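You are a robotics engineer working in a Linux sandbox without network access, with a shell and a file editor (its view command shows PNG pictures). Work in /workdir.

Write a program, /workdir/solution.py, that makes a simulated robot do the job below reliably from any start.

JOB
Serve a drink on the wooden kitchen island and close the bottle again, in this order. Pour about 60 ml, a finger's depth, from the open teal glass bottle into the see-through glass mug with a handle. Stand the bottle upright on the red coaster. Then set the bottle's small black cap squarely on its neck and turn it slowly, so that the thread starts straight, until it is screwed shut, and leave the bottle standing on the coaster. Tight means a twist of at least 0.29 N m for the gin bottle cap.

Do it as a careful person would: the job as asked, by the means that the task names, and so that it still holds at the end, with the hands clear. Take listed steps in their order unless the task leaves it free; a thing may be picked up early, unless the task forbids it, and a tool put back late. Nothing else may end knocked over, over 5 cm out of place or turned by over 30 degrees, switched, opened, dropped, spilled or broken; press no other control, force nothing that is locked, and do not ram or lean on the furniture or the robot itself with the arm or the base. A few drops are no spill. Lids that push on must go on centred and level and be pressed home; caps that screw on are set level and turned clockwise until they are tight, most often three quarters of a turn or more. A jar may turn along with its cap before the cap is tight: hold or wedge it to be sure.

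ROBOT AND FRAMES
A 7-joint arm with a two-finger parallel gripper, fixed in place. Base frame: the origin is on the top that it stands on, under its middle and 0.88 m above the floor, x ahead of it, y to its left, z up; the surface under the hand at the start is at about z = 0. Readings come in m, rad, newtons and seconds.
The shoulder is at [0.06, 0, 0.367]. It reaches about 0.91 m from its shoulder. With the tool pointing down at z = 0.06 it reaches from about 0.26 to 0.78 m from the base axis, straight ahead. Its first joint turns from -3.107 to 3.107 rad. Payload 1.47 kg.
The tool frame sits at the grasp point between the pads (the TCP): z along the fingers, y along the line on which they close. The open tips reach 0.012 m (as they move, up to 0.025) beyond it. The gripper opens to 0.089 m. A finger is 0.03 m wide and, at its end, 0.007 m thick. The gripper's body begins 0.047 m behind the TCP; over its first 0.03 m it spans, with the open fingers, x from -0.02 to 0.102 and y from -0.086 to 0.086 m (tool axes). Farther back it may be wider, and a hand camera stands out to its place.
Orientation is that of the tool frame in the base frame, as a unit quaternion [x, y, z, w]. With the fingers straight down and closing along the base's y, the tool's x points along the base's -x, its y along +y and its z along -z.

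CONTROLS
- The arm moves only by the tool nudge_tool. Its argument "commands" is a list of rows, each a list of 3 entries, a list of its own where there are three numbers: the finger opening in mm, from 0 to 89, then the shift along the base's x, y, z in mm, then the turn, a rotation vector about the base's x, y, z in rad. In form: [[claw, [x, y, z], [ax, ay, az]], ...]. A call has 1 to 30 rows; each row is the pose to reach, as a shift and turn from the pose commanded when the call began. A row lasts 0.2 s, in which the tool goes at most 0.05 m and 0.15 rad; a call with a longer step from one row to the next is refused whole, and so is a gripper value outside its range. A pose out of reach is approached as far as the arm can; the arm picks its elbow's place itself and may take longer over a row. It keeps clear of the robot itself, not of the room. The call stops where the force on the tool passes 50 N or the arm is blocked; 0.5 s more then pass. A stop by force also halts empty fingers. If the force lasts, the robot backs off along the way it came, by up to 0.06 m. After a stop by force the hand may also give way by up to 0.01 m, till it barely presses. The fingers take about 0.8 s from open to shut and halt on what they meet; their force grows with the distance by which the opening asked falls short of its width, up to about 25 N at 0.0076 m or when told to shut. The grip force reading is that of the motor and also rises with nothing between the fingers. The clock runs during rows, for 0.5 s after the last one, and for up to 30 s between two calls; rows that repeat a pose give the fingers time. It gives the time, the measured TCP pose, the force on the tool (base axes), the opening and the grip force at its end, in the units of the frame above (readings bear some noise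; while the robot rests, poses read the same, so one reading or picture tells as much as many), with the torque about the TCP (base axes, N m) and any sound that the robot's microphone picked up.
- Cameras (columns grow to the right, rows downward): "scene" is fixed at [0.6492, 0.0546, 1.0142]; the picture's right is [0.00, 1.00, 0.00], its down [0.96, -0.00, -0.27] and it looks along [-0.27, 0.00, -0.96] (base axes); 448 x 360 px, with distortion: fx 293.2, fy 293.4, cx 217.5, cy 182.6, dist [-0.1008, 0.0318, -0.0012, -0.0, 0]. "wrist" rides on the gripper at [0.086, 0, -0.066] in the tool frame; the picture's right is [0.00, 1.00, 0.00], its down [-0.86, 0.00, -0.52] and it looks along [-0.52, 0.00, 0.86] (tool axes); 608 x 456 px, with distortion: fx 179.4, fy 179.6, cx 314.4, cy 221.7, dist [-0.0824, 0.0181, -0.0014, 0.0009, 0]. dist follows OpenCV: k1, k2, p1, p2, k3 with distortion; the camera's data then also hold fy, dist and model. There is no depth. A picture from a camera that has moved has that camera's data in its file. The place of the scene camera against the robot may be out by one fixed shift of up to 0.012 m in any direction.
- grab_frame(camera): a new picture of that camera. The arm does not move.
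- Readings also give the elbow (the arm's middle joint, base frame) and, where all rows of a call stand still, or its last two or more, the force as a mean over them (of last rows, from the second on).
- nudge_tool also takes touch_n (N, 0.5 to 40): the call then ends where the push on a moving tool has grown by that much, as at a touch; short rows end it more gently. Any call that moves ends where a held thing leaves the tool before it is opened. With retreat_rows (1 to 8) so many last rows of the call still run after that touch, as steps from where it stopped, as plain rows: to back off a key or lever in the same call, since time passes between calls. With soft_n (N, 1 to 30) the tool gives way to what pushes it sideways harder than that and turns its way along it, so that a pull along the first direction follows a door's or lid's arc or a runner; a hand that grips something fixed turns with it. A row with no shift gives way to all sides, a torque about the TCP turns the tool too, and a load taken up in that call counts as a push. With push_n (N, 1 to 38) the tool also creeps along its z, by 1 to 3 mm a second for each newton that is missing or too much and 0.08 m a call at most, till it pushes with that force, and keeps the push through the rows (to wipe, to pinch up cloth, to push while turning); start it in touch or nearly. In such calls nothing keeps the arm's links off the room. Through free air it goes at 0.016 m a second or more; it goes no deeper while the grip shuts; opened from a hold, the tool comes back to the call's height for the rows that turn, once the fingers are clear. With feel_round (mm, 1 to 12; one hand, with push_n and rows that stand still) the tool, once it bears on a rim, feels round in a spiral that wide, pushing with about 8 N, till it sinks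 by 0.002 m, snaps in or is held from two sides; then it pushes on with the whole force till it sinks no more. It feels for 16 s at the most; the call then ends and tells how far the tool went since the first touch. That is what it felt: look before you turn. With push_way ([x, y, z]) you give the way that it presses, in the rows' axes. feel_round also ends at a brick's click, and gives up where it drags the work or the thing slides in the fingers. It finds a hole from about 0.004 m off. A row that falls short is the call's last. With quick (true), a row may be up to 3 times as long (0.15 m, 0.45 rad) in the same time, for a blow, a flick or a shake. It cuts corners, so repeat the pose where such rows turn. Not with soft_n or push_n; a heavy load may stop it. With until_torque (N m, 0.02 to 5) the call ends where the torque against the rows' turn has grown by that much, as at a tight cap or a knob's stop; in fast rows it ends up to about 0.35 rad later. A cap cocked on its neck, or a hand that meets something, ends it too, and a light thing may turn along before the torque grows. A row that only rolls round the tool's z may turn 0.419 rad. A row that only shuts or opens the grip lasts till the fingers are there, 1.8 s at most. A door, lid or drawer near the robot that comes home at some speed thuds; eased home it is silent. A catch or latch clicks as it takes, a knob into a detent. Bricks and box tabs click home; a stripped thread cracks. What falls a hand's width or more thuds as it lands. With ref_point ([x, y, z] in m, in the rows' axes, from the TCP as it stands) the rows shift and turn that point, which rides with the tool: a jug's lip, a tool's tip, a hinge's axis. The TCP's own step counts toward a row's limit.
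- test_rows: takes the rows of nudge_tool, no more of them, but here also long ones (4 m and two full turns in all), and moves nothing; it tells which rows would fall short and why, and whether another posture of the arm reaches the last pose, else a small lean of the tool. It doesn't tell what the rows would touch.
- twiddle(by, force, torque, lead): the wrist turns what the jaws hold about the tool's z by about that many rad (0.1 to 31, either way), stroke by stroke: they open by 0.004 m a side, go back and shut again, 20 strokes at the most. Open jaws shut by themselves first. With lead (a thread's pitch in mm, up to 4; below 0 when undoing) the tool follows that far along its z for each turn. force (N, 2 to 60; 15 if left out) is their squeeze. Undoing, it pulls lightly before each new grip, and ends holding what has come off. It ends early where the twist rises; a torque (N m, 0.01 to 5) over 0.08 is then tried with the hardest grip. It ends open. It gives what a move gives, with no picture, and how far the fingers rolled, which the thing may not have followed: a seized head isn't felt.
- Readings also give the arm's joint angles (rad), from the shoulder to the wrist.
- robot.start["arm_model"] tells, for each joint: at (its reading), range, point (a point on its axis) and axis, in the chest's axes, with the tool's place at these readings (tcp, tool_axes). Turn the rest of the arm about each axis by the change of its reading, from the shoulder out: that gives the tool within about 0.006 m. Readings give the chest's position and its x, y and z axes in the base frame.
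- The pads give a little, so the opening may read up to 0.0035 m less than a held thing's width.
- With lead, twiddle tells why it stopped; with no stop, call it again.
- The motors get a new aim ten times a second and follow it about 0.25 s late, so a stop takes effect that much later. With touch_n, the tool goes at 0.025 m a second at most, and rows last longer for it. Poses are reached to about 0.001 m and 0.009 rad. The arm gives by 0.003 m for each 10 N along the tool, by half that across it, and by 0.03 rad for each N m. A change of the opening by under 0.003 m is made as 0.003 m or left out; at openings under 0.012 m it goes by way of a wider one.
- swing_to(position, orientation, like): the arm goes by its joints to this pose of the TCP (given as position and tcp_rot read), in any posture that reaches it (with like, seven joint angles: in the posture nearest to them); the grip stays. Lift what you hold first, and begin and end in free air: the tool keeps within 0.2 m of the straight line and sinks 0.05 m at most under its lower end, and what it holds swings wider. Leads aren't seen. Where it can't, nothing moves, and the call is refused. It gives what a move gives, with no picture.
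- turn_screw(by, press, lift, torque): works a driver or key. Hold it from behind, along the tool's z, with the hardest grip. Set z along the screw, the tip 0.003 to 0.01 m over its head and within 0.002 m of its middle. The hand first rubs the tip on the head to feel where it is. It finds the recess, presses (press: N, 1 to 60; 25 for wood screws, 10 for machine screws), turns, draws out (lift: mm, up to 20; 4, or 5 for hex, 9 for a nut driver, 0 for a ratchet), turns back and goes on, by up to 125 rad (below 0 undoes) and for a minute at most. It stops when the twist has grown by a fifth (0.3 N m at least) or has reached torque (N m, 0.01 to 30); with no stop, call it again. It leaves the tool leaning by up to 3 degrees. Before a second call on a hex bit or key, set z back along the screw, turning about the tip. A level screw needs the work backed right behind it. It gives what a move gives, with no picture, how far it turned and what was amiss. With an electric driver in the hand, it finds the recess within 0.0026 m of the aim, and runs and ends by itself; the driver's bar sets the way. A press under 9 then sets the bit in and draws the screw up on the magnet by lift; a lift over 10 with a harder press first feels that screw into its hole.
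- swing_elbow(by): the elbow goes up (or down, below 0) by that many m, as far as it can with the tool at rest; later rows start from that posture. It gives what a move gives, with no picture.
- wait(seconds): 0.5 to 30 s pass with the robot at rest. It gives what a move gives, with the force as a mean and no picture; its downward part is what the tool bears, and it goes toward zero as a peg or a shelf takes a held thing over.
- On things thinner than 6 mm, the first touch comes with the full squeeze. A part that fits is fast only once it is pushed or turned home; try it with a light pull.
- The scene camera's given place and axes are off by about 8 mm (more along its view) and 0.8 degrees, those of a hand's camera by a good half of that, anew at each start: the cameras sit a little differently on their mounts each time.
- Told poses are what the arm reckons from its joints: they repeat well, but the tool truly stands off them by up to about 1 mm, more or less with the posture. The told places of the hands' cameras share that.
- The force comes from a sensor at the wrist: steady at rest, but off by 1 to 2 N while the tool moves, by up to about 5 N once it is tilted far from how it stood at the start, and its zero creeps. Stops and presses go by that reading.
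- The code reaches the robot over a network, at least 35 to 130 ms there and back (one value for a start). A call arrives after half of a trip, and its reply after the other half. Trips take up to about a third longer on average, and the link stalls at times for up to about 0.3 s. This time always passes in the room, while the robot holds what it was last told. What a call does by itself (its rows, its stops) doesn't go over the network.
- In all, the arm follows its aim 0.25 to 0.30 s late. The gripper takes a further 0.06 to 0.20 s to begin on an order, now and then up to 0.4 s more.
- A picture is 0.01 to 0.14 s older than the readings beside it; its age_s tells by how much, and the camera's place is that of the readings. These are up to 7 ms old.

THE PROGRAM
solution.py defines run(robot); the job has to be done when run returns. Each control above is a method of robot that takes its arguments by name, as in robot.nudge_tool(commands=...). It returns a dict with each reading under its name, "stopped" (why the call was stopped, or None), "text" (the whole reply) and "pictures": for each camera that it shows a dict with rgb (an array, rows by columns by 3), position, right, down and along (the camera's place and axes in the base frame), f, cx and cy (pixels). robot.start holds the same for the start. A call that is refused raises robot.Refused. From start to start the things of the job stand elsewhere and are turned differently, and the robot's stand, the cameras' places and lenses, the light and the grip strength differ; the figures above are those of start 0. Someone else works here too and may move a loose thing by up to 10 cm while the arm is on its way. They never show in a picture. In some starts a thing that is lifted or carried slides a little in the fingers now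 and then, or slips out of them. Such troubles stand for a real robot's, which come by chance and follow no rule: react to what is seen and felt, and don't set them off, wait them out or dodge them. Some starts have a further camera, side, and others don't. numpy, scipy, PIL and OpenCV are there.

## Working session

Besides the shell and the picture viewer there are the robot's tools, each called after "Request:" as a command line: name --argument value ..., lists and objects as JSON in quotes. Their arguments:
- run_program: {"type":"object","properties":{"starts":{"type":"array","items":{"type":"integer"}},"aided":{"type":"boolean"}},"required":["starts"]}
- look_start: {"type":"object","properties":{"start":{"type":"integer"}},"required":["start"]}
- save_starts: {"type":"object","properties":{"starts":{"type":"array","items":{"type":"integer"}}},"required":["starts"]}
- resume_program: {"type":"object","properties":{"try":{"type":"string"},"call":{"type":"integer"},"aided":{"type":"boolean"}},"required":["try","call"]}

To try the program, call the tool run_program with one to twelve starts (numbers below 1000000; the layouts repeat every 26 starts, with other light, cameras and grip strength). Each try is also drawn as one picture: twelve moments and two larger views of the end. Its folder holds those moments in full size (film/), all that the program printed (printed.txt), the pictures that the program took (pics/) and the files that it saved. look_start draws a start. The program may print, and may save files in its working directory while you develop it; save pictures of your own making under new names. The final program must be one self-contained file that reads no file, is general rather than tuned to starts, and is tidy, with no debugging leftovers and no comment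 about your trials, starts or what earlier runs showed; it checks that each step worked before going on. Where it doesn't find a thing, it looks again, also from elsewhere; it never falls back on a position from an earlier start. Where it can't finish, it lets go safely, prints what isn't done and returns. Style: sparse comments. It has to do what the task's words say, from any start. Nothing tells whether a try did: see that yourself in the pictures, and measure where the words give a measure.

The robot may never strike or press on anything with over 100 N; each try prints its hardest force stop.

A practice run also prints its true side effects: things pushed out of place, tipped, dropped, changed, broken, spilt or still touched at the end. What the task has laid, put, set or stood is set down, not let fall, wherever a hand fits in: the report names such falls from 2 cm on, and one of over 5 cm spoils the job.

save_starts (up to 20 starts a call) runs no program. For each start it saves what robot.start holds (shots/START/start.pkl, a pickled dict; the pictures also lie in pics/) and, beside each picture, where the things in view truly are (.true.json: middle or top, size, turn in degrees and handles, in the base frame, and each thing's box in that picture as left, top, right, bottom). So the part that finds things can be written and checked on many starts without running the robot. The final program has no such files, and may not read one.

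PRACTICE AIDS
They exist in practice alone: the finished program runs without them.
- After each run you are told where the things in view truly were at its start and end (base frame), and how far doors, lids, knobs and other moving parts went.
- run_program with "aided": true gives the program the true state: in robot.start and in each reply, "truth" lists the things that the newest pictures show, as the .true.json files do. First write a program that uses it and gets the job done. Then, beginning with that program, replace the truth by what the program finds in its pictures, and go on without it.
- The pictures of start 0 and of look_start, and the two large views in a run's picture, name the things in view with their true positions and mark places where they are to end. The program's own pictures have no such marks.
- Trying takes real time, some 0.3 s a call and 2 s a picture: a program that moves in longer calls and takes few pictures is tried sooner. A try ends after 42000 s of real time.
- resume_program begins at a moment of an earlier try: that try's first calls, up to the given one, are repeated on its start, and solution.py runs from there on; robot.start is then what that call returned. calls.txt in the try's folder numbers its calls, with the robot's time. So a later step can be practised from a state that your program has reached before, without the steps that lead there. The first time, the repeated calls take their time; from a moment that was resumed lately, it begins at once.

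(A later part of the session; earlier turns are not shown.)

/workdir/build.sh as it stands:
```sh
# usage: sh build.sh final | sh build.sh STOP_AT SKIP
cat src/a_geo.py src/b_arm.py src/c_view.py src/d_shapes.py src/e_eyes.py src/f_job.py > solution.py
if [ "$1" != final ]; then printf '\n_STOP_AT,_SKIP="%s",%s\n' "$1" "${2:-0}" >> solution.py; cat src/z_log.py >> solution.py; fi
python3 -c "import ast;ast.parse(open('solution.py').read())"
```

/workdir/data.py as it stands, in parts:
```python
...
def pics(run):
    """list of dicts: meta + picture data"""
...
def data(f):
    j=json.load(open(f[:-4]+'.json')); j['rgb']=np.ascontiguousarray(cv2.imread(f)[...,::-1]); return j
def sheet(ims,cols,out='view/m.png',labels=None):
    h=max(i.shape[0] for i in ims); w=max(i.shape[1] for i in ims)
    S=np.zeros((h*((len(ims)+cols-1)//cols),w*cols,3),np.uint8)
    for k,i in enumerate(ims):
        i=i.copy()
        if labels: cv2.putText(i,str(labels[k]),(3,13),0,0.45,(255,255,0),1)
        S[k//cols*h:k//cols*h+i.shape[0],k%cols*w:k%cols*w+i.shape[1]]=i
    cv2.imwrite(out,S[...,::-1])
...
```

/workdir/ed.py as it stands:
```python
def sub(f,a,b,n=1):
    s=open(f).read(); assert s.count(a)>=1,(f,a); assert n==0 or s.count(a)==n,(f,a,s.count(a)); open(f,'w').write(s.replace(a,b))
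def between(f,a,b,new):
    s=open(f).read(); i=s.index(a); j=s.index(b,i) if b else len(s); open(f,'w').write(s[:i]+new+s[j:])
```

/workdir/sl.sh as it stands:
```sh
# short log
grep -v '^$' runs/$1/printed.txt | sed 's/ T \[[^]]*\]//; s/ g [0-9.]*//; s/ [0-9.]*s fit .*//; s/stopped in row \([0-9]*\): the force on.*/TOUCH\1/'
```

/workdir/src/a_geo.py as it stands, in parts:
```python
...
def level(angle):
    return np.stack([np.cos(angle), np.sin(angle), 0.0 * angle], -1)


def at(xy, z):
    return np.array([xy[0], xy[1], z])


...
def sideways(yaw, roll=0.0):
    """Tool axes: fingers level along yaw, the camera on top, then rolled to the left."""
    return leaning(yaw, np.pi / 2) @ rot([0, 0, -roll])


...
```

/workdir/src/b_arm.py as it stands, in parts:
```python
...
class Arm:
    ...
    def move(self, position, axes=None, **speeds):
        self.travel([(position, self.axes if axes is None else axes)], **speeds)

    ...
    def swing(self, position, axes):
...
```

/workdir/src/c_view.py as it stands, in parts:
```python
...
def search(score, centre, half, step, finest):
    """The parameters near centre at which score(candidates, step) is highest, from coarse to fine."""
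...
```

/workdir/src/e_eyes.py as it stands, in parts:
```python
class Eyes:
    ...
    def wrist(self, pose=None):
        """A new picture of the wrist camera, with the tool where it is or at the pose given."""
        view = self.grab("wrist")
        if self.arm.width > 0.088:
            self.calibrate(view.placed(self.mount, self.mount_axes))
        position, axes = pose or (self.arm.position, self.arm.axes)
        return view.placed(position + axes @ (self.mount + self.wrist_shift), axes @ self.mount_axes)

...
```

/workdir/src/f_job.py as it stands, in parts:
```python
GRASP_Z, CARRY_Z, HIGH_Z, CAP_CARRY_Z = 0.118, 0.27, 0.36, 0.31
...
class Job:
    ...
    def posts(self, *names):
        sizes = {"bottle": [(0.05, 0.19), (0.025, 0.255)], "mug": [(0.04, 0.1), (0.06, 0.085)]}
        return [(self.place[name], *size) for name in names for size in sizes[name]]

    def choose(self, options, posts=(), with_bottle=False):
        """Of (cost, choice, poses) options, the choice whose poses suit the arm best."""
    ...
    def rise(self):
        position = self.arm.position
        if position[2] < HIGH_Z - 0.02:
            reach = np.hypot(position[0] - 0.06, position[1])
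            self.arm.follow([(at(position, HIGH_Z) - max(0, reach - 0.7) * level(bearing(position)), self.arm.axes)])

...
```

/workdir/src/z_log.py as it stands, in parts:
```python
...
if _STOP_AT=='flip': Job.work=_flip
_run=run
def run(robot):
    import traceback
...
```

```bash
cd /workdir && cat > /tmp/e2.py <<'EOF'
from ed import *
f='src/z_log.py'
sub(f,"_run=run\n","""_tg=Job.tighten
def _inspect(s):
    _tg(s); a=s.arm; m=s.place['mug']; s.rise()
    o=[(abs(t+1.4),(s.room.yaw+t),[(at(m,z)-0.1*level(s.room.yaw+t),sideways(s.room.yaw+t)) for z in (0.08,HIGH_Z)]) for t in np.arange(-2.8,0,0.1)]
    y=s.choose(o,s.posts('bottle')); a.swing(at(m,HIGH_Z)-0.1*level(y),sideways(y)); a.move(at(m,0.08)-0.1*level(y),sideways(y)); s.eyes.wrist(); s.rise()
if not _SKIP: Job.tighten=_inspect
_run=run
""")
EOF
PYTHONPATH=. python3 /tmp/e2.py; sh build.sh none 0
```

```text
(no output)
```

Request:
run_program --starts '[0,1,3,4,15,23]' --aided true

```text
start 0: the program ran to its end; ended at 161 s after 125 calls; force stops 0; side effects: none; picture: runs/021_start0/film.png
truly, at the start (base frame, m): gin bottle middle [0.638, 0.043, 0.122], turned -86.0 degrees; glass mug middle [0.376, 0.108, 0.05], turned 84.0 degrees; coaster middle [0.507, -0.016, 0.003], turned -93.0 degrees; strawberry middle [0.452, -0.141, 0.015], turned -105.0 degrees; strawberry middle [0.425, -0.161, 0.016], turned 22.0 degrees; strawberry middle [0.373, -0.139, 0.015], turned -3.0 degrees; milk jug middle [0.26, -0.162, 0.065], turned 90.0 degrees; cream jug middle [0.59, -0.173, 0.045], turned 90.0 degrees; strawberry middle [0.417, -0.195, 0.017], turned -13.0 degrees; punnet middle [0.42, -0.17, 0.015], turned 0.0 degrees; strawberry middle [0.461, -0.194, 0.016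], turned -20.0 degrees; strawberry middle [0.378, -0.189, 0.017], turned 1.0 degrees; blender lid middle [0.35, -0.45, 0.3], turned 180.0 degrees
truly, at the end (base frame, m): gin bottle middle [0.509, -0.015, 0.128], turned -107.0 degrees; glass mug middle [0.376, 0.108, 0.05], turned 84.0 degrees; coaster middle [0.507, -0.016, 0.003], turned -93.0 degrees
truly, parts that move: mixer whisk turns from 0 (shut) to 360 (open) degrees: -0 at the start, -0 to -0 on the way, -0 at the end; blender speed dial turns from 0 (shut) to 120 (open) degrees: 0 at the start, 0 to 0 on the way, 0 at the end

start 1: the program ran to its end; ended at 204 s after 140 calls; force stops 0; side effects: none; picture: runs/021_start1/film.png
truly, at the start (base frame, m): gin bottle middle [0.646, -0.046, 0.122], turned 177.0 degrees; glass mug middle [0.314, 0.067, 0.05], turned -57.0 degrees; coaster middle [0.514, 0.102, 0.003], turned -146.0 degrees; blender lid middle [0.35, -0.45, 0.3], turned 180.0 degrees; blender jug middle [0.325, -0.45, 0.203], turned -180.0 degrees; blender rotor middle [0.35, -0.45, 0.127], turned to -0.0 degrees (shut 0.0, open 360.0); milk jug middle [0.26, -0.162, 0.065], turned 90.0 degrees; blender speed dial middle [0.35, -0.362, 0.048], turned to 0.0 degrees (shut 0.0, open 120.0); mixer head middle [0.69, -0.441, 0.247], turned to -0.0 degrees (shut 0.0, open 52.0); jug blender middle [0.35, -0.45, 0.067], turned 180.0 degrees; strawberry middle [0.378, -0.189, 0.017], turned 1.0 degrees; strawberry middle [0.417, -0.195, 0.017], turned -13.0 degrees; strawberry middle [0.425, -0.161, 0.016], turned 22.0 degrees; strawberry middle [0.461, -0.194, 0.016], turned -20.0 degrees; strawberry middle [0.373, -0.139, 0.015], turned -3.0 degrees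; punnet middle [0.42, -0.17, 0.015], turned 0.0 degrees
truly, at the end (base frame, m): gin bottle middle [0.512, 0.103, 0.127], turned 99.0 degrees; glass mug middle [0.314, 0.067, 0.05], turned -57.0 degrees; coaster middle [0.515, 0.102, 0.003], turned -149.0 degrees; gin bottle cap middle [0.512, 0.103, 0.24], turned 47.0 degrees
truly, parts that move: blender rotor turns from 0 (shut) to 360 (open) degrees: -0 at the start, -0 to -0 on the way, -0 at the end; blender speed dial turns from 0 (shut) to 120 (open) degrees: 0 at the start, 0 to 0 on the way, 0 at the end; mixer head turns from 0 (shut) to 52 (open) degrees: -0 at the start, -0 to -0 on the way, -0 at the end; mixer whisk turns from 0 (shut) to 360 (open) degrees: -0 at the start, -0 to -0 on the way, -0 at the end

start 3: the program ran to its end; ended at 206 s after 142 calls; force stops 0; side effects: none; picture: runs/021_start3/film.png
truly, at the start (base frame, m): gin bottle middle [0.608, 0.024, 0.122], turned 97.0 degrees; glass mug middle [0.283, 0.109, 0.05], turned 160.0 degrees; coaster middle [0.502, 0.116, 0.003], turned -92.0 degrees
truly, at the end (base frame, m): gin bottle middle [0.502, 0.124, 0.127], turned 13.0 degrees; glass mug middle [0.283, 0.109, 0.05], turned 160.0 degrees; coaster middle [0.503, 0.117, 0.003], turned -95.0 degrees; gin bottle cap middle [0.502, 0.124, 0.24], turned 13.0 degrees
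truly, parts that move: mixer whisk turns from 0 (shut) to 360 (open) degrees: -0 at the start, -0 to -0 on the way, -0 at the end

start 4: the program ran to its end; ended at 284 s after 198 calls; force stops 0; side effects: none; picture: runs/021_start4/film.png
truly, at the start (base frame, m): gin bottle middle [0.643, -0.053, 0.122], turned -87.0 degrees; glass mug middle [0.273, 0.06, 0.05], turned 94.0 degrees; coaster middle [0.662, 0.082, 0.003], turned 124.0 degrees; milk jug middle [0.26, -0.162, 0.065], turned 90.0 degrees; blender lid middle [0.35, -0.45, 0.3], turned 180.0 degrees
truly, at the end (base frame, m): gin bottle middle [0.665, 0.092, 0.127], turned 175.0 degrees; glass mug middle [0.273, 0.06, 0.05], turned 94.0 degrees; coaster middle [0.662, 0.082, 0.003], turned 120.0 degrees; gin bottle cap middle [0.665, 0.092, 0.24], turned -57.0 degrees; milk jug middle [0.26, -0.162, 0.065], turned 90.0 degrees
truly, parts that move: mixer whisk turns from 0 (shut) to 360 (open) degrees: -0 at the start, -0 to -0 on the way, -0 at the end

start 15: the program ran to its end; ended at 212 s after 171 calls; force stops 0; side effects: none; picture: runs/021_start15/film.png
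truly, at the start (base frame, m): gin bottle middle [0.492, -0.399, 0.122], turned 76.0 degrees; glass mug middle [0.206, -0.062, 0.05], turned -66.0 degrees; coaster middle [0.29, -0.205, 0.003], turned -49.0 degrees
truly, at the end (base frame, m): gin bottle middle [0.29, -0.208, 0.128], turned 38.0 degrees; glass mug middle [0.206, -0.062, 0.05], turned -66.0 degrees; coaster middle [0.29, -0.205, 0.003], turned -49.0 degrees

start 23: the program ran to its end; ended at 170 s after 131 calls; force stops 0; side effects: none; picture: runs/021_start23/film.png
truly, at the start (base frame, m): gin bottle middle [0.487, 0.417, 0.122], turned 128.0 degrees; glass mug middle [0.22, 0.189, 0.05], turned -124.0 degrees; coaster middle [0.27, 0.356, 0.003], turned -140.0 degrees; blender lid middle [0.53, -0.106, 0.3], turned -135.0 degrees
truly, at the end (base frame, m): gin bottle middle [0.271, 0.357, 0.128], turned 128.0 degrees; glass mug middle [0.22, 0.189, 0.05], turned -124.0 degrees; coaster middle [0.27, 0.356, 0.003], turned -140.0 degrees
truly, parts that move: mixer whisk turns from 0 (shut) to 360 (open) degrees: -0 at the start, -0 to -0 on the way, -0 at the end; mixer head turns from 0 (shut) to 52 (open) degrees: -0 at the start, -0 to -0 on the way, -0 at the end
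```

```bash
cd /workdir; sh sl.sh 021_start0 | cut -c1-230 | head -170
```

```text
== survey
grab keys ['stopped', 'text', 'taken', 'truth', 'pictures']
 #4 swing 6.9 [0.3996, 0.2246, 0.4] F [-0.7, -0.9, 0.6] w 0.0889 q [1.01, 0.02, 0.01, 1.96, -0.74, 1.69, 2.24]  B[0.638, 0.043, 0.122] y-86.0 t0 M[0.376, 0.108, 0.05] y84.0 t0 C[0.507, -0.016, 0.003] y-93.0 t0 
 #6 swing 9.5 [0.619, 0.2247, 0.3997] F [-1.0, -0.7, 0.5] w 0.0889 q [0.7, 0.53, 0.01, 1.32, -0.87, 1.58, 1.93]  
  > survey coaster [ 0.5091 -0.0149] 0.83 [0.85 0.86 0.78] err [2.1 1.1]
  > survey coaster [ 0.5007 -0.0269] 0.87 [0.87] err [ -6.3 -10.9]
  > survey bottle [0.6393 0.0439] 0.70 [0.6  0.64 0.21 0.86] err [1.3 0.9]
  > survey cap [0.7729 0.0313] 0.68 [0.41 0.58 0.72 0.72] 
  > survey mug [0.3761 0.0943] 0.75 [0.55 0.88 0.17 0.81] err [1.7 1.2]
== take_bottle
 #9 swing 12.7 [0.5777, 0.2026, 0.3603] F [-1.5, -1.6, 0.8] w 0.0889 q [0.87, 0.73, -0.05, 1.48, -1.26, 1.92, 2.26]  K[0.77, 0.03, 0.012] y0.0 t0 
  > <genexpr> bottle [0.6405 0.0451] 0.88 [0.88] err [2.5 2.1]
  > <genexpr> mug [0.3769 0.0955] 0.85 [0.85] err [2.5 2.4]
 #11 nudge 16.0 [0.5787, 0.2038, 0.1183] F [-1.2, -1.6, 0.6] w 0.0889 q [0.86, 1.29, -0.06, 1.19, -1.16, 1.82, 2.51]  
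  > take_bottle bottle [0.6393 0.0441] 0.57 [0.57] err [1.3 1.1]
 #13 nudge 17.8 [0.6106, 0.1173, 0.1171] F [-1.0, -1.4, 0.5] w 0.0889 q [0.73, 1.18, -0.09, 1.4, -1.25, 1.67, 2.59]  
  > take_bottle bottle [0.6385 0.0435] 0.42 [0.42] err [0.5 0.5]
 #15 nudge 19.2 [0.6182, 0.0954, 0.1186] F [-1.2, -1.5, 0.7] w 0.0889 q [0.7, 1.16, -0.11, 1.44, -1.27, 1.63, 2.6]  
 #16 nudge 20.2 [0.6192, 0.0957, 0.1175] F [-1.4, -1.6, 0.6] w 0.0889 q [0.7, 1.17, -0.11, 1.44, -1.27, 1.63, 2.6]  
 #17 nudge 21.2 [0.6184, 0.0945, 0.1185] F [-1.2, -1.4, 0.9] w 0.0889 q [0.7, 1.16, -0.11, 1.44, -1.27, 1.63, 2.6]  
 #18 nudge 24.0 [0.6387, 0.0432, 0.1181] F [-1.4, -1.3, 0.6] w 0.0889 q [0.64, 1.14, -0.16, 1.5, -1.32, 1.54, 2.61]  
 #19 nudge 26.0 [0.6379, 0.043, 0.1175] F [-2.17, -1.53, 0.8] w 0.0806 q [0.64, 1.14, -0.16, 1.5, -1.32, 1.54, 2.62]  
  > ring [99.3  0.   0.8]
 #21 nudge 28.1 [0.639, 0.0437, 0.1381] F [-1.4, -1.5, -6.3] w 0.0806 q [0.63, 1.08, -0.14, 1.54, -1.34, 1.56, 2.6]  B[0.639, 0.043, 0.142] y-86.0 t0 in[4, 0, 1] 
  > ring [99.6  0.   2.2]
== pour
 #23 nudge 30.9 [0.6388, 0.0439, 0.2693] F [-1.5, -1.4, -6.2] w 0.0806 q [0.66, 0.76, -0.18, 1.71, -1.37, 1.58, 2.45]  B[0.639, 0.044, 0.273] y-86.0 t0 in[4, 0, 0] 
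  > ring [99.6 -0.   2.1]
 #25 nudge 35.7 [0.3418, 0.2328, 0.2408] F [-1.1, -1.4, -6.8] w 0.0806 q [0.83, 1.06, 0.05, 1.16, -0.31, 2.47, 2.05]  B[0.344, 0.231, 0.243] y-131.0 t51 in[4, 0, 0] 
  > ring [99.3  0.   1. ]
  > pour mug [0.3741 0.0947] 0.73 [0.65 0.82] err [-0.3  1.6]
 #29 nudge 38.5 [0.3104, 0.2014, 0.2398] F [-1.2, -1.0, -7.0] w 0.0806 q [0.65, 0.94, -0.06, 1.41, 0.11, 2.37, 2.27]  B[0.312, 0.199, 0.242] y-160.0 t52 in[4, 0, 0] 
 #30 nudge 40.3 [0.3109, 0.2016, 0.1652] F [-1.1, -1.1, -6.9] w 0.0806 q [0.66, 1.11, -0.06, 1.33, 0.11, 2.28, 2.26]  B[0.312, 0.199, 0.168] y-160.0 t52 in[4, 0, 0] 
  > pour mug [0.3753 0.0955] 0.53 [0.23 0.83] err [0.9 2.4]
  > ring [99.3  0.   1.1]
== meter
 #34 nudge 43.9 [0.3016, 0.2195, 0.1243] F [-1.0, -1.1, -6.8] w 0.0803 q [0.57, 1.23, 0.11, 1.23, 0.08, 2.24, 1.85]  B[0.301, 0.219, 0.125] y-150.0 t83 in[0, 1, 1] 
  > ring [96.1 -0.   1.1]
 #36 wait 45.8 [0.3017, 0.2195, 0.1244] F [-1.09, -1.05, -6.87] w 0.0803 q [0.57, 1.23, 0.1, 1.23, 0.08, 2.24, 1.85]  B[0.301, 0.219, 0.125] y-150.0 t82 in[0, 1, 1] 
 #37 wait 47.0 [0.3017, 0.2195, 0.1244] F [-1.1, -1.05, -6.88] w 0.0803 q [0.57, 1.23, 0.1, 1.23, 0.08, 2.24, 1.85]  B[0.301, 0.219, 0.125] y-150.0 t83 in[0, 1, 1] 
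 #38 nudge 48.0 [0.3035, 0.2171, 0.1256] F [-1.2, -1.1, -6.6] w 0.0803 q [0.56, 1.23, 0.12, 1.24, 0.07, 2.24, 1.8]  B[0.303, 0.216, 0.126] y-150.0 t85 in[1, 0, 1] 
 #39 wait 49.1 [0.3036, 0.2172, 0.1255] F [-1.2, -1.15, -6.98] w 0.0803 q [0.56, 1.23, 0.12, 1.24, 0.07, 2.24, 1.8]  
 #40 wait 50.3 [0.3036, 0.2172, 0.1255] F [-1.19, -1.17, -6.98] w 0.0803 q [0.56, 1.23, 0.12, 1.24, 0.07, 2.24, 1.8]  
 #41 nudge 51.3 [0.3036, 0.2171, 0.1254] F [-1.3, -0.9, -6.9] w 0.0803 q [0.55, 1.23, 0.12, 1.23, 0.06, 2.25, 1.78]  B[0.303, 0.216, 0.125] y-149.0 t87 in[1, 0, 1] 
 #42 wait 52.4 [0.3036, 0.2171, 0.1254] F [-1.29, -0.94, -6.94] w 0.0803 q [0.55, 1.23, 0.12, 1.23, 0.06, 2.25, 1.78]  
 #43 wait 53.5 [0.3036, 0.2171, 0.1254] F [-1.31, -0.93, -6.94] w 0.0803 q [0.55, 1.23, 0.12, 1.23, 0.06, 2.25, 1.78]  
 #44 nudge 54.6 [0.3039, 0.2158, 0.1247] F [-1.1, -1.0, -7.1] w 0.0803 q [0.54, 1.23, 0.14, 1.24, 0.05, 2.24, 1.74]  B[0.304, 0.215, 0.125] y-148.0 t89 in[1, 0, 0] 
 #45 wait 55.7 [0.304, 0.2159, 0.1247] F [-1.12, -1.05, -7.03] w 0.0803 q [0.54, 1.23, 0.14, 1.24, 0.05, 2.24, 1.74]  
 #46 wait 56.8 [0.304, 0.2159, 0.1247] F [-1.11, -1.04, -7.01] w 0.0803 q [0.54, 1.23, 0.14, 1.24, 0.05, 2.24, 1.74]  
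 #47 nudge 57.9 [0.3048, 0.2157, 0.1278] F [-1.3, -0.9, -6.9] w 0.0803 q [0.53, 1.22, 0.14, 1.24, 0.05, 2.24, 1.72]  B[0.304, 0.215, 0.128] y-148.0 t91 in[0, 0, 1] 
 #48 wait 59.0 [0.3048, 0.2155, 0.1277] F [-1.13, -1.06, -6.92] w 0.0803 q [0.53, 1.22, 0.14, 1.24, 0.05, 2.24, 1.72]  
 #49 wait 60.1 [0.3048, 0.2156, 0.1277] F [-1.12, -1.04, -6.91] w 0.0803 q [0.53, 1.22, 0.14, 1.24, 0.05, 2.24, 1.72]  
 #50 nudge 61.1 [0.3046, 0.2155, 0.132] F [-1.3, -0.9, -6.6] w 0.0803 q [0.52, 1.21, 0.16, 1.25, 0.05, 2.25, 1.7]  B[0.304, 0.215, 0.132] y-148.0 t93 in[0, 0, 1] 
 #51 wait 62.2 [0.3046, 0.2156, 0.1319] F [-1.24, -0.88, -6.85] w 0.0803 q [0.52, 1.21, 0.15, 1.25, 0.05, 2.25, 1.7]  
 #52 wait 63.4 [0.3046, 0.2156, 0.1319] F [-1.22, -0.86, -6.86] w 0.0803 q [0.52, 1.21, 0.15, 1.25, 0.05, 2.25, 1.7]  
 #53 nudge 64.4 [0.3044, 0.2144, 0.1364] F [-1.2, -0.9, -7.0] w 0.0803 q [0.52, 1.2, 0.16, 1.27, 0.04, 2.25, 1.66]  B[0.304, 0.214, 0.136] y-147.0 t95 in[0, 0, 1] 
 #54 wait 65.5 [0.3045, 0.2144, 0.1364] F [-1.11, -0.83, -6.92] w 0.0803 q [0.52, 1.2, 0.16, 1.26, 0.04, 2.25, 1.66]  M[0.376, 0.108, 0.05] y85.0 t0 
 #55 wait 66.6 [0.3045, 0.2144, 0.1364] F [-1.11, -0.83, -6.91] w 0.0803 q [0.52, 1.2, 0.16, 1.26, 0.04, 2.25, 1.66]  
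 #56 nudge 67.7 [0.3055, 0.2143, 0.1402] F [-1.1, -0.9, -7.1] w 0.0803 q [0.49, 1.19, 0.2, 1.27, 0.02, 2.25, 1.65]  B[0.305, 0.214, 0.14] y-146.0 t97 in[0, 0, 1] 
 #57 wait 68.8 [0.3055, 0.2143, 0.1403] F [-1.2, -0.94, -6.9] w 0.0803 q [0.49, 1.19, 0.2, 1.27, 0.02, 2.25, 1.65]  
 #58 wait 69.9 [0.3055, 0.2144, 0.1403] F [-1.18, -0.92, -6.8] w 0.0803 q [0.49, 1.19, 0.2, 1.27, 0.02, 2.25, 1.65]  
 #59 wait 71.0 [0.3055, 0.2143, 0.1403] F [-1.17, -0.92, -6.73] w 0.0803 q [0.49, 1.19, 0.2, 1.27, 0.02, 2.25, 1.65]  M[0.376, 0.108, 0.05] y84.0 t0 
 #60 wait 72.1 [0.3055, 0.2144, 0.1403] F [-1.2, -0.93, -6.66] w 0.0803 q [0.49, 1.19, 0.2, 1.27, 0.02, 2.25, 1.65]  
 #61 wait 73.2 [0.3055, 0.2143, 0.1403] F [-1.2, -0.93, -6.63] w 0.0803 q [0.49, 1.19, 0.2, 1.27, 0.02, 2.25, 1.65]  
 #62 nudge 74.2 [0.3057, 0.2126, 0.145] F [-1.1, -0.9, -6.3] w 0.0803 q [0.48, 1.18, 0.21, 1.28, 0.02, 2.26, 1.62]  B[0.305, 0.212, 0.145] y-146.0 t99 in[0, 0, 1] 
 #63 wait 75.4 [0.3057, 0.2125, 0.1448] F [-1.17, -0.86, -6.3] w 0.0803 q [0.48, 1.18, 0.21, 1.28, 0.02, 2.26, 1.62]  
 #64 wait 76.5 [0.3057, 0.2125, 0.1449] F [-1.16, -0.86, -6.2] w 0.0803 q [0.48, 1.18, 0.21, 1.28, 0.02, 2.26, 1.62]  
  poured 0.6100000000000002 weight 6.8
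 #65 nudge 78.9 [0.3119, 0.2022, 0.1611] F [-1.5, -1.2, -6.7] w 0.0803 q [0.65, 1.12, -0.05, 1.31, 0.11, 2.28, 2.23]  B[0.312, 0.202, 0.162] y-158.0 t53 in[1, 1, 0] 
== stand_bottle
  > ring [96.6  0.   2.8]
 #67 nudge 81.2 [0.3117, 0.2025, 0.2728] F [-1.0, -0.9, -6.2] w 0.0803 q [0.66, 0.88, -0.08, 1.41, 0.12, 2.43, 2.24]  B[0.31, 0.206, 0.27] y-157.0 t53 in[-5, 0, 0] 
 #68 nudge 85.8 [0.5122, 0.085, 0.2733] F [-1.6, -1.5, -5.7] w 0.0803 q [0.78, 0.79, -0.14, 1.62, -0.95, 1.96, 2.49]  B[0.512, 0.085, 0.269] y-107.0 t2 in[-4, 0, 0] 
  > stand_bottle coaster [ 0.5091 -0.0157] 0.84 [0.84] err [2.1 0.3]
  > ring [91.2 -0.  -0.8]
 #71 nudge 89.3 [0.5092, -0.0147, 0.1717] F [-1.4, -1.1, -5.6] w 0.0803 q [0.66, 0.89, -0.19, 1.8, -0.99, 1.69, 2.67]  B[0.51, -0.015, 0.167] y-107.0 t1 in[-5, -1, 0] 
  > ring [90.4 -0.  -1.9]
 #73 nudge 90.6 [0.5094, -0.0145, 0.1629] F [-1.5, -1.4, -5.6] w 0.0803 q [0.66, 0.9, -0.19, 1.8, -0.99, 1.67, 2.68]  B[0.51, -0.014, 0.158] y-107.0 t0 in[-5, -1, 0] 
 #74 nudge 93.3 [0.509, -0.0154, 0.1322] F [-1.7, -1.3, -4.5] w 0.0803 q [0.65, 0.98, -0.18, 1.75, -0.97, 1.65, 2.71]  B[0.509, -0.015, 0.128] y-107.0 t0 in[-4, 0, 0] TOUCH10
 #75 nudge 94.5 [0.509, -0.0154, 0.1322] F [-1.41, -1.28, -0.22] w 0.0889 q [0.65, 0.98, -0.19, 1.75, -0.97, 1.65, 2.72]  
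 #76 nudge 96.4 [0.511, 0.0449, 0.1321] F [-1.1, -1.3, 0.6] w 0.0889 q [0.72, 1.05, -0.16, 1.6, -0.9, 1.75, 2.67]  
 #77 nudge 97.8 [0.5129, 0.1544, 0.1323] F [-1.4, -1.3, 0.6] w 0.0889 q [0.84, 1.25, -0.13, 1.18, -0.81, 1.98, 2.56]  
  > stand_bottle bottle [ 0.5099 -0.0131] 0.68 [0.68] err [0.9 1.9]
== take_cap
 #79 nudge 100.3 [0.5135, 0.1545, 0.361] F [-1.5, -1.5, 0.6] w 0.0889 q [0.9, 0.77, -0.18, 1.39, -0.95, 2.14, 2.31]  
 #80 swing 103.8 [0.7132, 0.0285, 0.3606] F [-0.1, 0.0, -0.2] w 0.0889 q [0.04, 0.47, 0.01, 1.37, -0.0, 1.1, 0.01]  
 #81 nudge 105.2 [0.7725, 0.0315, 0.3099] F [0.0, 0.0, 0.6] w 0.0659 q [0.04, 0.75, 0.01, 1.07, -0.01, 1.12, -0.0]  
  > take_cap cap [0.7699 0.0313] 0.71 [0.71] err [-0.1  1.3]
 #83 nudge 107.8 [0.7697, 0.0316, 0.0892] F [-0.1, 0.0, 0.1] w 0.0659 q [0.04, 1.01, 0.01, 1.27, -0.01, 0.67, 0.01]  
  > take_cap cap [0.7707 0.0305] 0.52 [0.52] err [0.7 0.5]
  > up 71.55 lying 54.02
  > end [0. 0. 1.] [0.7707 0.031 ] ([0.77, 0.03, 0.012], 0.0, 0)
 #85 nudge 110.0 [0.7714, 0.0305, 0.0558] F [0.2, 0.0, 0.3] w 0.0659 q [0.04, 1.09, 0.01, 1.23, -0.01, 0.63, 0.01]  
 #86 nudge 112.2 [0.7705, 0.0314, 0.0271] F [0.2, -0.2, 0.2] w 0.0659 q [0.04, 1.15, 0.01, 1.19, -0.01, 0.6, 0.0]  
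  >cap [0.7699 0.0299] 0.44 [0.5] err [-0.1 -0.1]
 #88 nudge 114.5 [0.7707, 0.0314, 0.0274] F [0.0, -0.12, 0.31] w 0.0338 q [0.04, 1.15, 0.01, 1.19, -0.01, 0.6, 0.0]  K[0.77, 0.031, 0.012] y0.0 t0 in[-4, 0, 15] 
 #89 nudge 116.2 [0.7703, 0.0315, 0.0467] F [-0.1, -0.1, 0.1] w 0.0338 q [0.04, 1.1, 0.01, 1.23, -0.01, 0.61, 0.0]  K[0.769, 0.031, 0.031] y0.0 t0 in[-4, 0, 15] 
 #90 nudge 118.8 [0.7704, 0.0314, 0.3113] F [-0.2, -0.2, 0.3] w 0.0 q [0.04, 0.74, 0.01, 1.09, -0.01, 1.11, 0.01]  K[0.896, 0.019, 0.018] y-113.0 t166 stopped in row 10: the held thing left the tool; the commanded pose is
Trouble: stopped in row 10: the held thing left the tool; the commanded pose is now the measured one
== let_go
 #91 nudge 120.4 [0.7703, 0.0314, 0.311] F [-0.22, -0.15, 0.09] w 0.0659 q [0.04, 0.74, 0.01, 1.09, -0.01, 1.11, 0.01]  K[0.885, 0.02, 0.012] y-133.0 t180 
 #92 nudge 121.8 [0.7595, 0.0311, 0.3603] F [-0.2, -0.2, -0.1] w 0.0659 q [0.04, 0.68, 0.01, 1.04, -0.01, 1.22, 0.01]  
 #93 nudge 123.3 [0.7595, 0.0311, 0.3602] F [-0.19, 0.05, 0.14] w 0.0889 q [0.04, 0.68, 0.01, 1.04, -0.01, 1.22, 0.01]  
== survey
 #95 swing 126.9 [0.3998, 0.2244, 0.4002] F [-0.8, -0.8, 0.2] w 0.0889 q [0.86, 0.02, 0.16, 1.97, -0.74, 1.69, 2.24]  
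 #97 swing 128.8 [0.6203, 0.2234, 0.4006] F [-0.6, -0.8, 0.4] w 0.0889 q [0.68, 0.53, 0.02, 1.32, -0.88, 1.58, 1.93]  
  > survey bottle [ 0.5097 -0.0132] 0.66 [0.68 0.42 0.62 0.68] err [0.7 1.8]
  > survey cap [0.8877 0.0201] 0.86 [0.71 0.89 0.82 0.86] err [2.7 0.1]
  > survey mug [0.3778 0.0943] 0.62 [0.33 0.86 0.2  0.68] err [3.4 1.2]
== take_cap
Trouble: there is no free way for the arm
== let_go
 #100 nudge 132.1 [0.6202, 0.2242, 0.4001] F [-0.76, -0.75, 0.5] w 0.0889 q [0.68, 0.53, 0.02, 1.32, -0.88, 1.57, 1.93]  
 #101 nudge 133.1 [0.6202, 0.2242, 0.4001] F [-0.74, -0.76, 0.5] w 0.0889 q [0.68, 0.53, 0.02, 1.32, -0.88, 1.57, 1.93]  
== survey
 #103 swing 135.0 [0.3994, 0.2248, 0.4004] F [-1.2, -0.5, 0.4] w 0.0889 q [0.86, 0.02, 0.16, 1.96, -0.74, 1.7, 2.24]  
 #105 swing 136.8 [0.6207, 0.2237, 0.3998] F [-0.7, -1.1, 0.2] w 0.0889 q [0.68, 0.54, 0.02, 1.31, -0.88, 1.58, 1.93]  
  > survey bottle [ 0.5111 -0.0132] 0.64 [0.61 0.54 0.62 0.68] err [2.1 1.8]
  > survey cap [0.8888 0.0207] 0.85 [0.79 0.88 0.82 0.87] err [3.8 0.7]
  > survey mug [0.3778 0.0949] 0.59 [0.21 0.85 0.22 0.7 ] err [3.4 1.8]
== take_cap
Trouble: there is no free way for the arm
== let_go
 #108 nudge 140.0 [0.6198, 0.2239, 0.3996] F [-0.64, -0.89, 0.36] w 0.0889 q [0.68, 0.53, 0.02, 1.32, -0.88, 1.58, 1.93]  
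 #109 nudge 141.1 [0.6198, 0.2239, 0.3996] F [-0.66, -0.88, 0.37] w 0.0889 q [0.68, 0.53, 0.02, 1.32, -0.88, 1.58, 1.93]  
== survey
 #111 swing 142.9 [0.3999, 0.2244, 0.4007] F [-0.6, -1.0, 0.7] w 0.0889 q [0.86, 0.02, 0.16, 1.97, -0.74, 1.69, 2.24]  
 #113 swing 145.4 [0.6191, 0.2254, 0.4001] F [-0.8, -1.0, 0.5] w 0.0889 q [0.69, 0.53, 0.02, 1.32, -0.87, 1.58, 1.93]  
  > survey bottle [ 0.5111 -0.0132] 0.65 [0.64 0.51 0.64 0.68] err [2.1 1.8]
  > survey cap [0.8888 0.0201] 0.85 [0.8  0.87 0.8  0.88] err [3.8 0.1]
  > survey mug [0.3778 0.0949] 0.57 [0.18 0.84 0.19 0.7 ] err [3.4 1.8]
== take_cap
Trouble: there is no free way for the arm
== let_go
 #116 nudge 149.5 [0.6202, 0.2238, 0.4] F [-0.8, -0.99, 0.44] w 0.0889 q [0.68, 0.53, 0.02, 1.32, -0.87, 1.58, 1.93]  
 #117 nudge 150.6 [0.6202, 0.2239, 0.4] F [-0.79, -0.92, 0.47] w 0.0889 q [0.68, 0.53, 0.02, 1.32, -0.87, 1.58, 1.93]  
== survey
 #119 swing 153.2 [0.4013, 0.224, 0.4007] F [-0.9, -0.8, 0.6] w 0.0889 q [0.85, 0.03, 0.16, 1.96, -0.74, 1.7, 2.23]  
 #121 swing 155.8 [0.6196, 0.2241, 0.4003] F [-0.7, -0.8, 0.6] w 0.0889 q [0.68, 0.52, 0.02, 1.32, -0.88, 1.57, 1.93]  
  > survey bottle [ 0.5122 -0.0132] 0.65 [0.63 0.51 0.66 0.68] err [3.2 1.8]
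  > survey cap [0.8888 0.0207] 0.86 [0.82 0.89 0.81 0.87] err [3.8 0.7]
  > survey mug [0.3778 0.0949] 0.58 [0.2  0.86 0.16 0.69] err [3.4 1.8]
== take_cap
Trouble: there is no free way for the arm
== let_go
 #124 nudge 160.0 [0.6196, 0.224, 0.4001] F [-0.78, -0.73, 0.59] w 0.0889 q [0.68, 0.52, 0.02, 1.32, -0.88, 1.57, 1.93]  
 #125 nudge 161.0 [0.6196, 0.224, 0.4001] F [-0.77, -0.72, 0.6] w 0.0889 q [0.68, 0.52, 0.02, 1.32, -0.88, 1.57, 1.93]  
Not done: set the cap on; screw the cap shut
```

View /workdir/runs/021_start0/film.png

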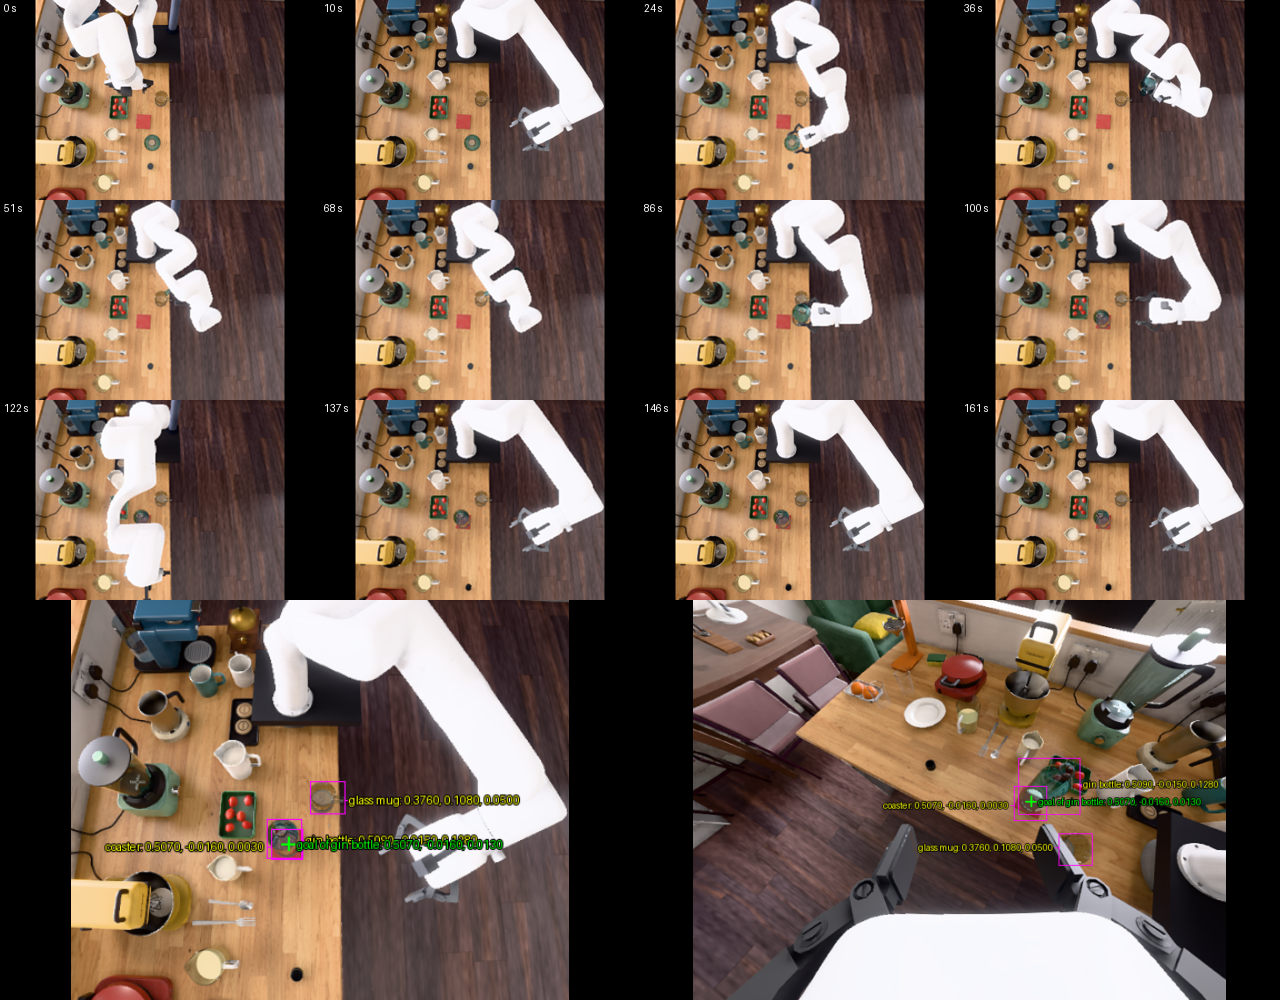

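```bash
cd /workdir && for s in 1 3 4 15 23; do echo "#### $s"; sh sl.sh 021_start$s | grep -E '^==|Trouble|Not done|poured|left the|> end|Traceback|Error' | cut -c1-220 | tr '\n' ';' | sed 's/== //g'; echo; done
```

```text
#### 1
survey;take_bottle;pour;meter;  poured 0.6064015151515143 weight 7.1000000000000005;stand_bottle;take_cap;  > end [0. 0. 1.] [0.7711 0.0291] ([0.77, 0.03, 0.012], 0.0, 0);set_cap;screw_cap;tighten;
#### 3
survey;take_bottle;pour;meter;  poured 0.626666666666666 weight 7.3;stand_bottle;take_cap;  > end [0. 0. 1.] [0.7229 0.0308] ([0.72, 0.03, 0.012], 0.0, 0);set_cap;screw_cap;tighten;
#### 4
survey;take_bottle;Trouble: the bottle slid in the fingers;let_go;survey;take_bottle;pour;meter;  poured 0.6704545454545452 weight 7.9;stand_bottle;take_cap;  > end [0. 0. 1.] [0.77   0.0313] ([0.77, 0.03, 0.012], 0.0, 0);set_cap;screw_cap;tighten;
#### 15
survey;take_bottle;pour;Trouble: the mug is not where it was;let_go;survey;take_bottle;pour;Trouble: the mug is not where it was;let_go;survey;take_bottle;pour;Trouble: the mug is not where it was;let_go;survey;take_bottle;pour;Trouble: the mug is not where it was;let_go;Not done: pour the drink; stand the bottle on the coaster; set the cap on; screw the cap shut;
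#### 23
survey;take_bottle;pour;meter;  poured 0.5383333333333343 weight 7.800000000000001;stand_bottle;take_cap;  > end [0. 0. 1.] [0.4879 0.5318] ([0.488, 0.53, 0.012], 45.0, 0); #96 nudge 129.0 [0.4881, 0.5322, 0.3107] F [-0.2, -0.3, 0.1] w 0.0 q [0.87, 0.61, 0.04, 1.3, -0.03, 1.03, 0.02]  K[0.539, 0.611, 0.028] y-99.0 t161 stopped in row 10: the held thing left the tool; the commanded pose is;Trouble: stopped in row 10: the held thing left the tool; the commanded pose is now the measured one;let_go;survey;take_cap;Trouble: there is no free way for the arm;let_go;survey;take_cap;Trouble: there is no free way for the arm;let_go;survey;take_cap;Trouble: there is no free way for the arm;let_go;survey;take_cap;Trouble: there is no free way for the arm;let_go;Not done: set the cap on; screw the cap shut;
```

```bash
cd /workdir && for s in 1 3 4 15 23; do echo "#### $s"; sh sl.sh 021_start$s | sed -n '/== meter/,/== stand_bottle/p' | grep -E 'wait|poured' | sed -E 's/ #[0-9]+ wait ([0-9.]+) \[[^]]*\] F \[[^,]*, [^,]*, ([^]]*)\].*q \[[^]]*\](.* t([0-9]+) in.*)?.*/\1:\2 \4/' | tr '\n' '|'; echo; done
```

```text
#### 1
40.0:-6.69 |41.1:-6.69 |43.4:-6.78 |44.5:-6.79 |46.8:-6.66 |48.0:-6.67 87|50.2:-6.82 88|51.4:-6.79 88|53.6:-6.94 |54.7:-6.96 |57.0:-6.73 93|58.1:-6.76 |60.4:-6.89 |61.6:-6.87 |63.8:-6.7 96|65.0:-6.65 |66.1:-6.6 |67.3:-6.59 |69.6:-6.59 |70.7:-6.52 |71.8:-6.44 |73.0:-6.4 |75.2:-6.08 101|76.4:-6.02 |  poured 0.6064015151515143 weight 7.1000000000000005|
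#### 3
42.5:-7.56 81|43.6:-7.6 |45.9:-7.91 |47.0:-7.89 |49.2:-7.65 |50.3:-7.67 |52.5:-7.59 |53.6:-7.6 |55.8:-7.79 |56.9:-7.8 |59.1:-7.67 |60.2:-7.67 |62.4:-7.76 |63.5:-7.76 |65.7:-7.76 95|66.8:-7.73 |69.0:-7.85 |70.1:-7.79 |71.2:-7.75 |72.4:-7.68 |73.5:-7.63 |74.6:-7.59 |75.8:-7.55 |78.0:-7.09 99|79.1:-7.02 |  poured 0.626666666666666 weight 7.3|
#### 4
75.3:-6.84 |76.5:-6.82 |78.7:-6.58 |79.9:-6.58 |82.2:-6.67 |83.3:-6.65 |85.5:-7.04 |86.7:-7.06 |88.9:-6.9 |90.0:-6.9 |92.3:-6.93 |93.4:-6.89 |94.6:-6.88 |96.8:-7.34 |97.9:-7.34 |100.2:-7.05 |101.4:-7.04 |103.6:-7.41 93|104.7:-7.41 |107.0:-7.14 |108.1:-7.1 |109.3:-7.08 |111.6:-6.87 |112.7:-6.79 |113.8:-6.73 |115.0:-6.71 |117.2:-6.71 |118.4:-6.56 |  poured 0.6704545454545452 weight 7.9|
#### 15

#### 23
44.4:-6.4 |45.5:-6.41 |47.9:-6.57 |49.1:-6.57 |51.3:-6.52 |52.4:-6.54 |54.6:-6.4 |55.8:-6.39 |58.0:-6.32 |59.1:-6.35 |61.3:-6.51 |62.5:-6.5 |64.7:-6.35 |65.8:-6.37 |68.0:-6.5 |69.2:-6.51 |71.4:-6.36 |72.6:-6.37 |74.8:-6.37 |76.0:-6.36 |78.2:-6.09 |79.3:-6.06 |81.5:-5.87 99|82.7:-5.74 |83.8:-5.66 |85.0:-5.55 |  poured 0.5383333333333343 weight 7.800000000000001|
```

```bash
cd /workdir && cat > t_drop.py <<'EOF'
import glob,re,numpy as np
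np.set_printoptions(precision=3,suppress=True)
for f in sorted(glob.glob('runs/*/printed.txt')):
    L=[l for l in open(f) if l.strip()]
    for i,l in enumerate(L):
        if l.startswith(' #') and 'left the tool' in l:
            p=np.array(eval(re.search(r'\[[^]]*\]',l).group(0)))
            K=None
            for m in L[i:i+14]:
                if m.startswith('== take_cap') : break
                k=re.search(r' K(\[[^]]*\]) y(\S+) t(\d+)',m)
                if k: K=k
            if K: 
                e=np.array(eval(K.group(1))); print(f[5:17],'hand',p,'lands',e,'t',K.group(3),'off',e[:2]-p[:2],'r %.3f'%np.hypot(e[0]-0.06,e[1]))
EOF
python3 t_drop.py; sh sl.sh 021_start15 | sed -n '/== pour/,/== let_go/p' | head -12 | cut -c1-200
```

```text
019_start32/ hand [0.721 0.031 0.311] lands [0.655 0.008 0.012] t 180 off [-0.066 -0.023] r 0.595
019_start32/ hand [0.656 0.009 0.154] lands [0.63  0.016 0.017] t 90 off [-0.026  0.007] r 0.570
019_start32/ hand [0.631 0.026 0.277] lands [0.651 0.064 0.012] t 0 off [0.02  0.038] r 0.594
019_start43/ hand [0.72  0.03  0.167] lands [0.738 0.035 0.012] t 0 off [0.018 0.005] r 0.679
019_start43/ hand [0.739 0.035 0.257] lands [0.733 0.048 0.012] t 0 off [-0.006  0.013] r 0.675
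019_start43/ hand [0.619 0.024 0.31 ] lands [0.751 0.024 0.012] t 180 off [0.132 0.   ] r 0.691
019_start43/ hand [0.75  0.024 0.211] lands [0.703 0.023 0.012] t 180 off [-0.047 -0.001] r 0.643
019_start43/ hand [0.592 0.006 0.309] lands [0.489 0.003 0.012] t 180 off [-0.103 -0.003] r 0.429
019_start47/ hand [0.771 0.03  0.226] lands [ 0.965 -0.128  0.017] t 90 off [ 0.194 -0.158] r 0.914
020_start11/ hand [0.59  0.083 0.083] lands [0.621 0.106 0.012] t 180 off [0.031 0.023] r 0.571
020_start11/ hand [0.593 0.077 0.062] lands [0.615 0.078 0.012] t 0 off [0.022 0.001] r 0.560
021_start0/p hand [0.77  0.031 0.311] lands [0.885 0.02  0.012] t 180 off [ 0.115 -0.011] r 0.825
021_start23/ hand [0.488 0.532 0.311] lands [0.567 0.652 0.012] t 180 off [0.079 0.12 ] r 0.826
== pour
 #24 nudge 25.6 [0.4915, -0.4004, 0.2704] F [0.0, 0.1, -7.0] w 0.0821 q [-0.17, 0.74, -0.17, 1.74, -1.42, 1.54, 2.46]  B[0.492, -0.4, 0.274] y76.0 t0 in[4, 0, -1] 
  > ring [99.6  0.   0.2]
 #26 nudge 31.5 [0.3196, 0.024, 0.2399] F [-0.1, -1.1, -7.4] w 0.0821 q [-0.11, 0.74, 0.03, 1.78, 0.18, 2.19, 2.37]  B[0.32, 0.021, 0.242] y-8.0 t51 in[4, 0, -1] 
  > ring [99.6  0.   0.5]
  > pour mug [ 0.2    -0.0544] 0.31 [0.2  0.42] err [ 0.1 -6.1]
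Trouble: the mug is not where it was
== let_go
== pour
 #67 nudge 82.5 [0.2914, -0.2109, 0.2693] F [-0.4, -0.7, -7.6] w 0.0816 q [-0.06, 0.56, -0.12, 2.04, -0.7, 1.98, 2.75]  B[0.294, -0.209, 0.272] y37.0 t1 in[3, 1, -3] 
  > ring [99.6  0.  -0.1]
 #69 nudge 86.0 [0.3193, 0.0247, 0.2403] F [-0.5, -1.2, -7.5] w 0.0816 q [-0.15, 0.74, 0.08, 1.78, 0.17, 2.18, 2.39]  B[0.322, 0.021, 0.242] y-6.0 t52 in[3, -1, -3] 
```

```bash
cd /workdir && cat > /tmp/v1.py <<'EOF'
from data import *
run='runs/021_start15'
P=[m for m in pics(run) if 'pour' in m['stack']]
print([(m['n'],m['cam'],m['stack'][1:4]) for m in P[:5]])
sheet([data(m['file'])['rgb'] for m in P[2:4]],2)
EOF
PYTHONPATH=. python3 /tmp/v1.py; sh sl.sh 021_start15 | grep '> .*mug' | cut -c1-150
```

```text
  > survey mug [ 0.1979 -0.0498] 0.38 [ 0.48 -0.21  0.3   0.37] err [-2.  -1.5]
  > survey mug [ 0.1987 -0.0505] 0.43 [ 0.47 -0.19  0.29  0.49  0.32] err [-1.2 -2.2]
  > <genexpr> mug [ 0.2002 -0.0545] 0.43 [0.43] err [ 0.3 -6.2]
  > pour mug [ 0.2    -0.0544] 0.31 [0.2  0.42] err [ 0.1 -6.1]
  > survey mug [ 0.1056 -0.0703] 0.20 [0.22 0.22 0.17 0.05] err [-94.3 -22. ]
  > survey mug [ 0.1268 -0.0703] 0.24 [ 0.04  0.25  0.22  0.26 -0.03] err [-73.1 -22. ]
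  > survey mug [ 0.1979 -0.0498] 0.44 [ 0.16 -0.23  0.31  0.51  0.1   0.5 ] err [-2.  -1.5]
  > <genexpr> mug [ 0.1994 -0.0543] 0.43 [0.43] err [-0.5 -6. ]
  > pour mug [ 0.1995 -0.0538] 0.31 [0.18 0.43] err [-0.4 -5.5]
  > survey mug [ 0.1262 -0.0709] 0.20 [0.03 0.23 0.34 0.  ] err [-73.7 -22.6]
  > survey mug [ 0.1971 -0.0506] 0.40 [ 0.19 -0.22  0.32  0.55  0.34] err [-2.8 -2.3]
  > survey mug [ 0.1971 -0.0506] 0.46 [ 0.19 -0.22  0.32  0.55  0.2   0.5 ] err [-2.8 -2.3]
  > <genexpr> mug [ 0.1998 -0.0549] 0.42 [0.42] err [-0.1 -6.6]
  > pour mug [ 0.1994 -0.0539] 0.32 [0.21 0.43] err [-0.5 -5.6]
  > survey mug [ 0.1317 -0.0669] 0.19 [0.05 0.17 0.31 0.09] err [-68.2 -18.6]
  > survey mug [ 0.1262 -0.0709] 0.25 [ 0.08  0.22  0.26  0.28 -0.02] err [-73.7 -22.6]
  > survey mug [ 0.1971 -0.0506] 0.43 [ 0.11 -0.19  0.27  0.52  0.25  0.49] err [-2.8 -2.3]
  > <genexpr> mug [ 0.1998 -0.0544] 0.43 [0.43] err [-0.1 -6.1]
  > pour mug [ 0.1994 -0.0539] 0.32 [0.22 0.42] err [-0.5 -5.6]Traceback (most recent call last):
  File "/tmp/v1.py", line 1, in <module>
    from data import *
  File "/workdir/data.py", line 1, in <module>
    import pickle,glob,json,cv2,numpy as np,os
ModuleNotFoundError: No module named 'cv2'
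```

View /workdir/view/m.png

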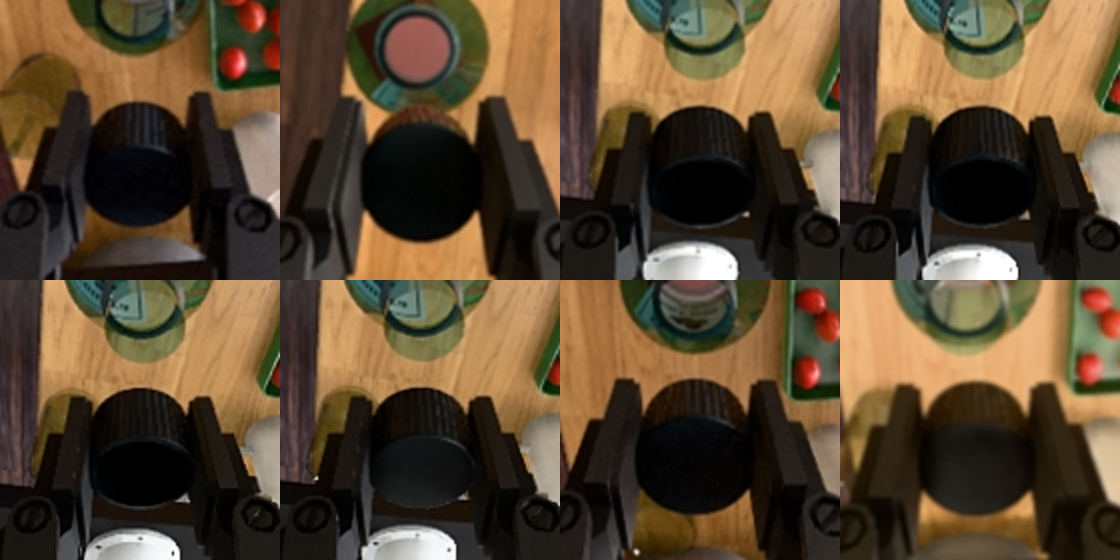

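```bash
cd /workdir && cat > v1.py <<'EOF'
from data import *
run='runs/021_start15'
M=pics(run)
P=[m for m in M if 'pour' in m['stack']]
print([(m['n'],m['cam'],m['stack'][1:4]) for m in P[:5]])
S=[m for m in M if 'survey' in m['stack'] and m['cam']=='wrist']
sheet([data(m['file'])['rgb'] for m in P[2:4]+S[1:5]],2)
EOF
python3 v1.py
```

```text
[(25, 'wrist', ['wrist', 'held_ring', '_held']), (27, 'wrist', ['wrist', 'held_ring', '_held']), (28, 'wrist', ['wrist', 'pour', 'g']), (29, 'scene', ['scene', 'pour', 'g']), (68, 'wrist', ['wrist', 'held_ring', '_held'])]
```

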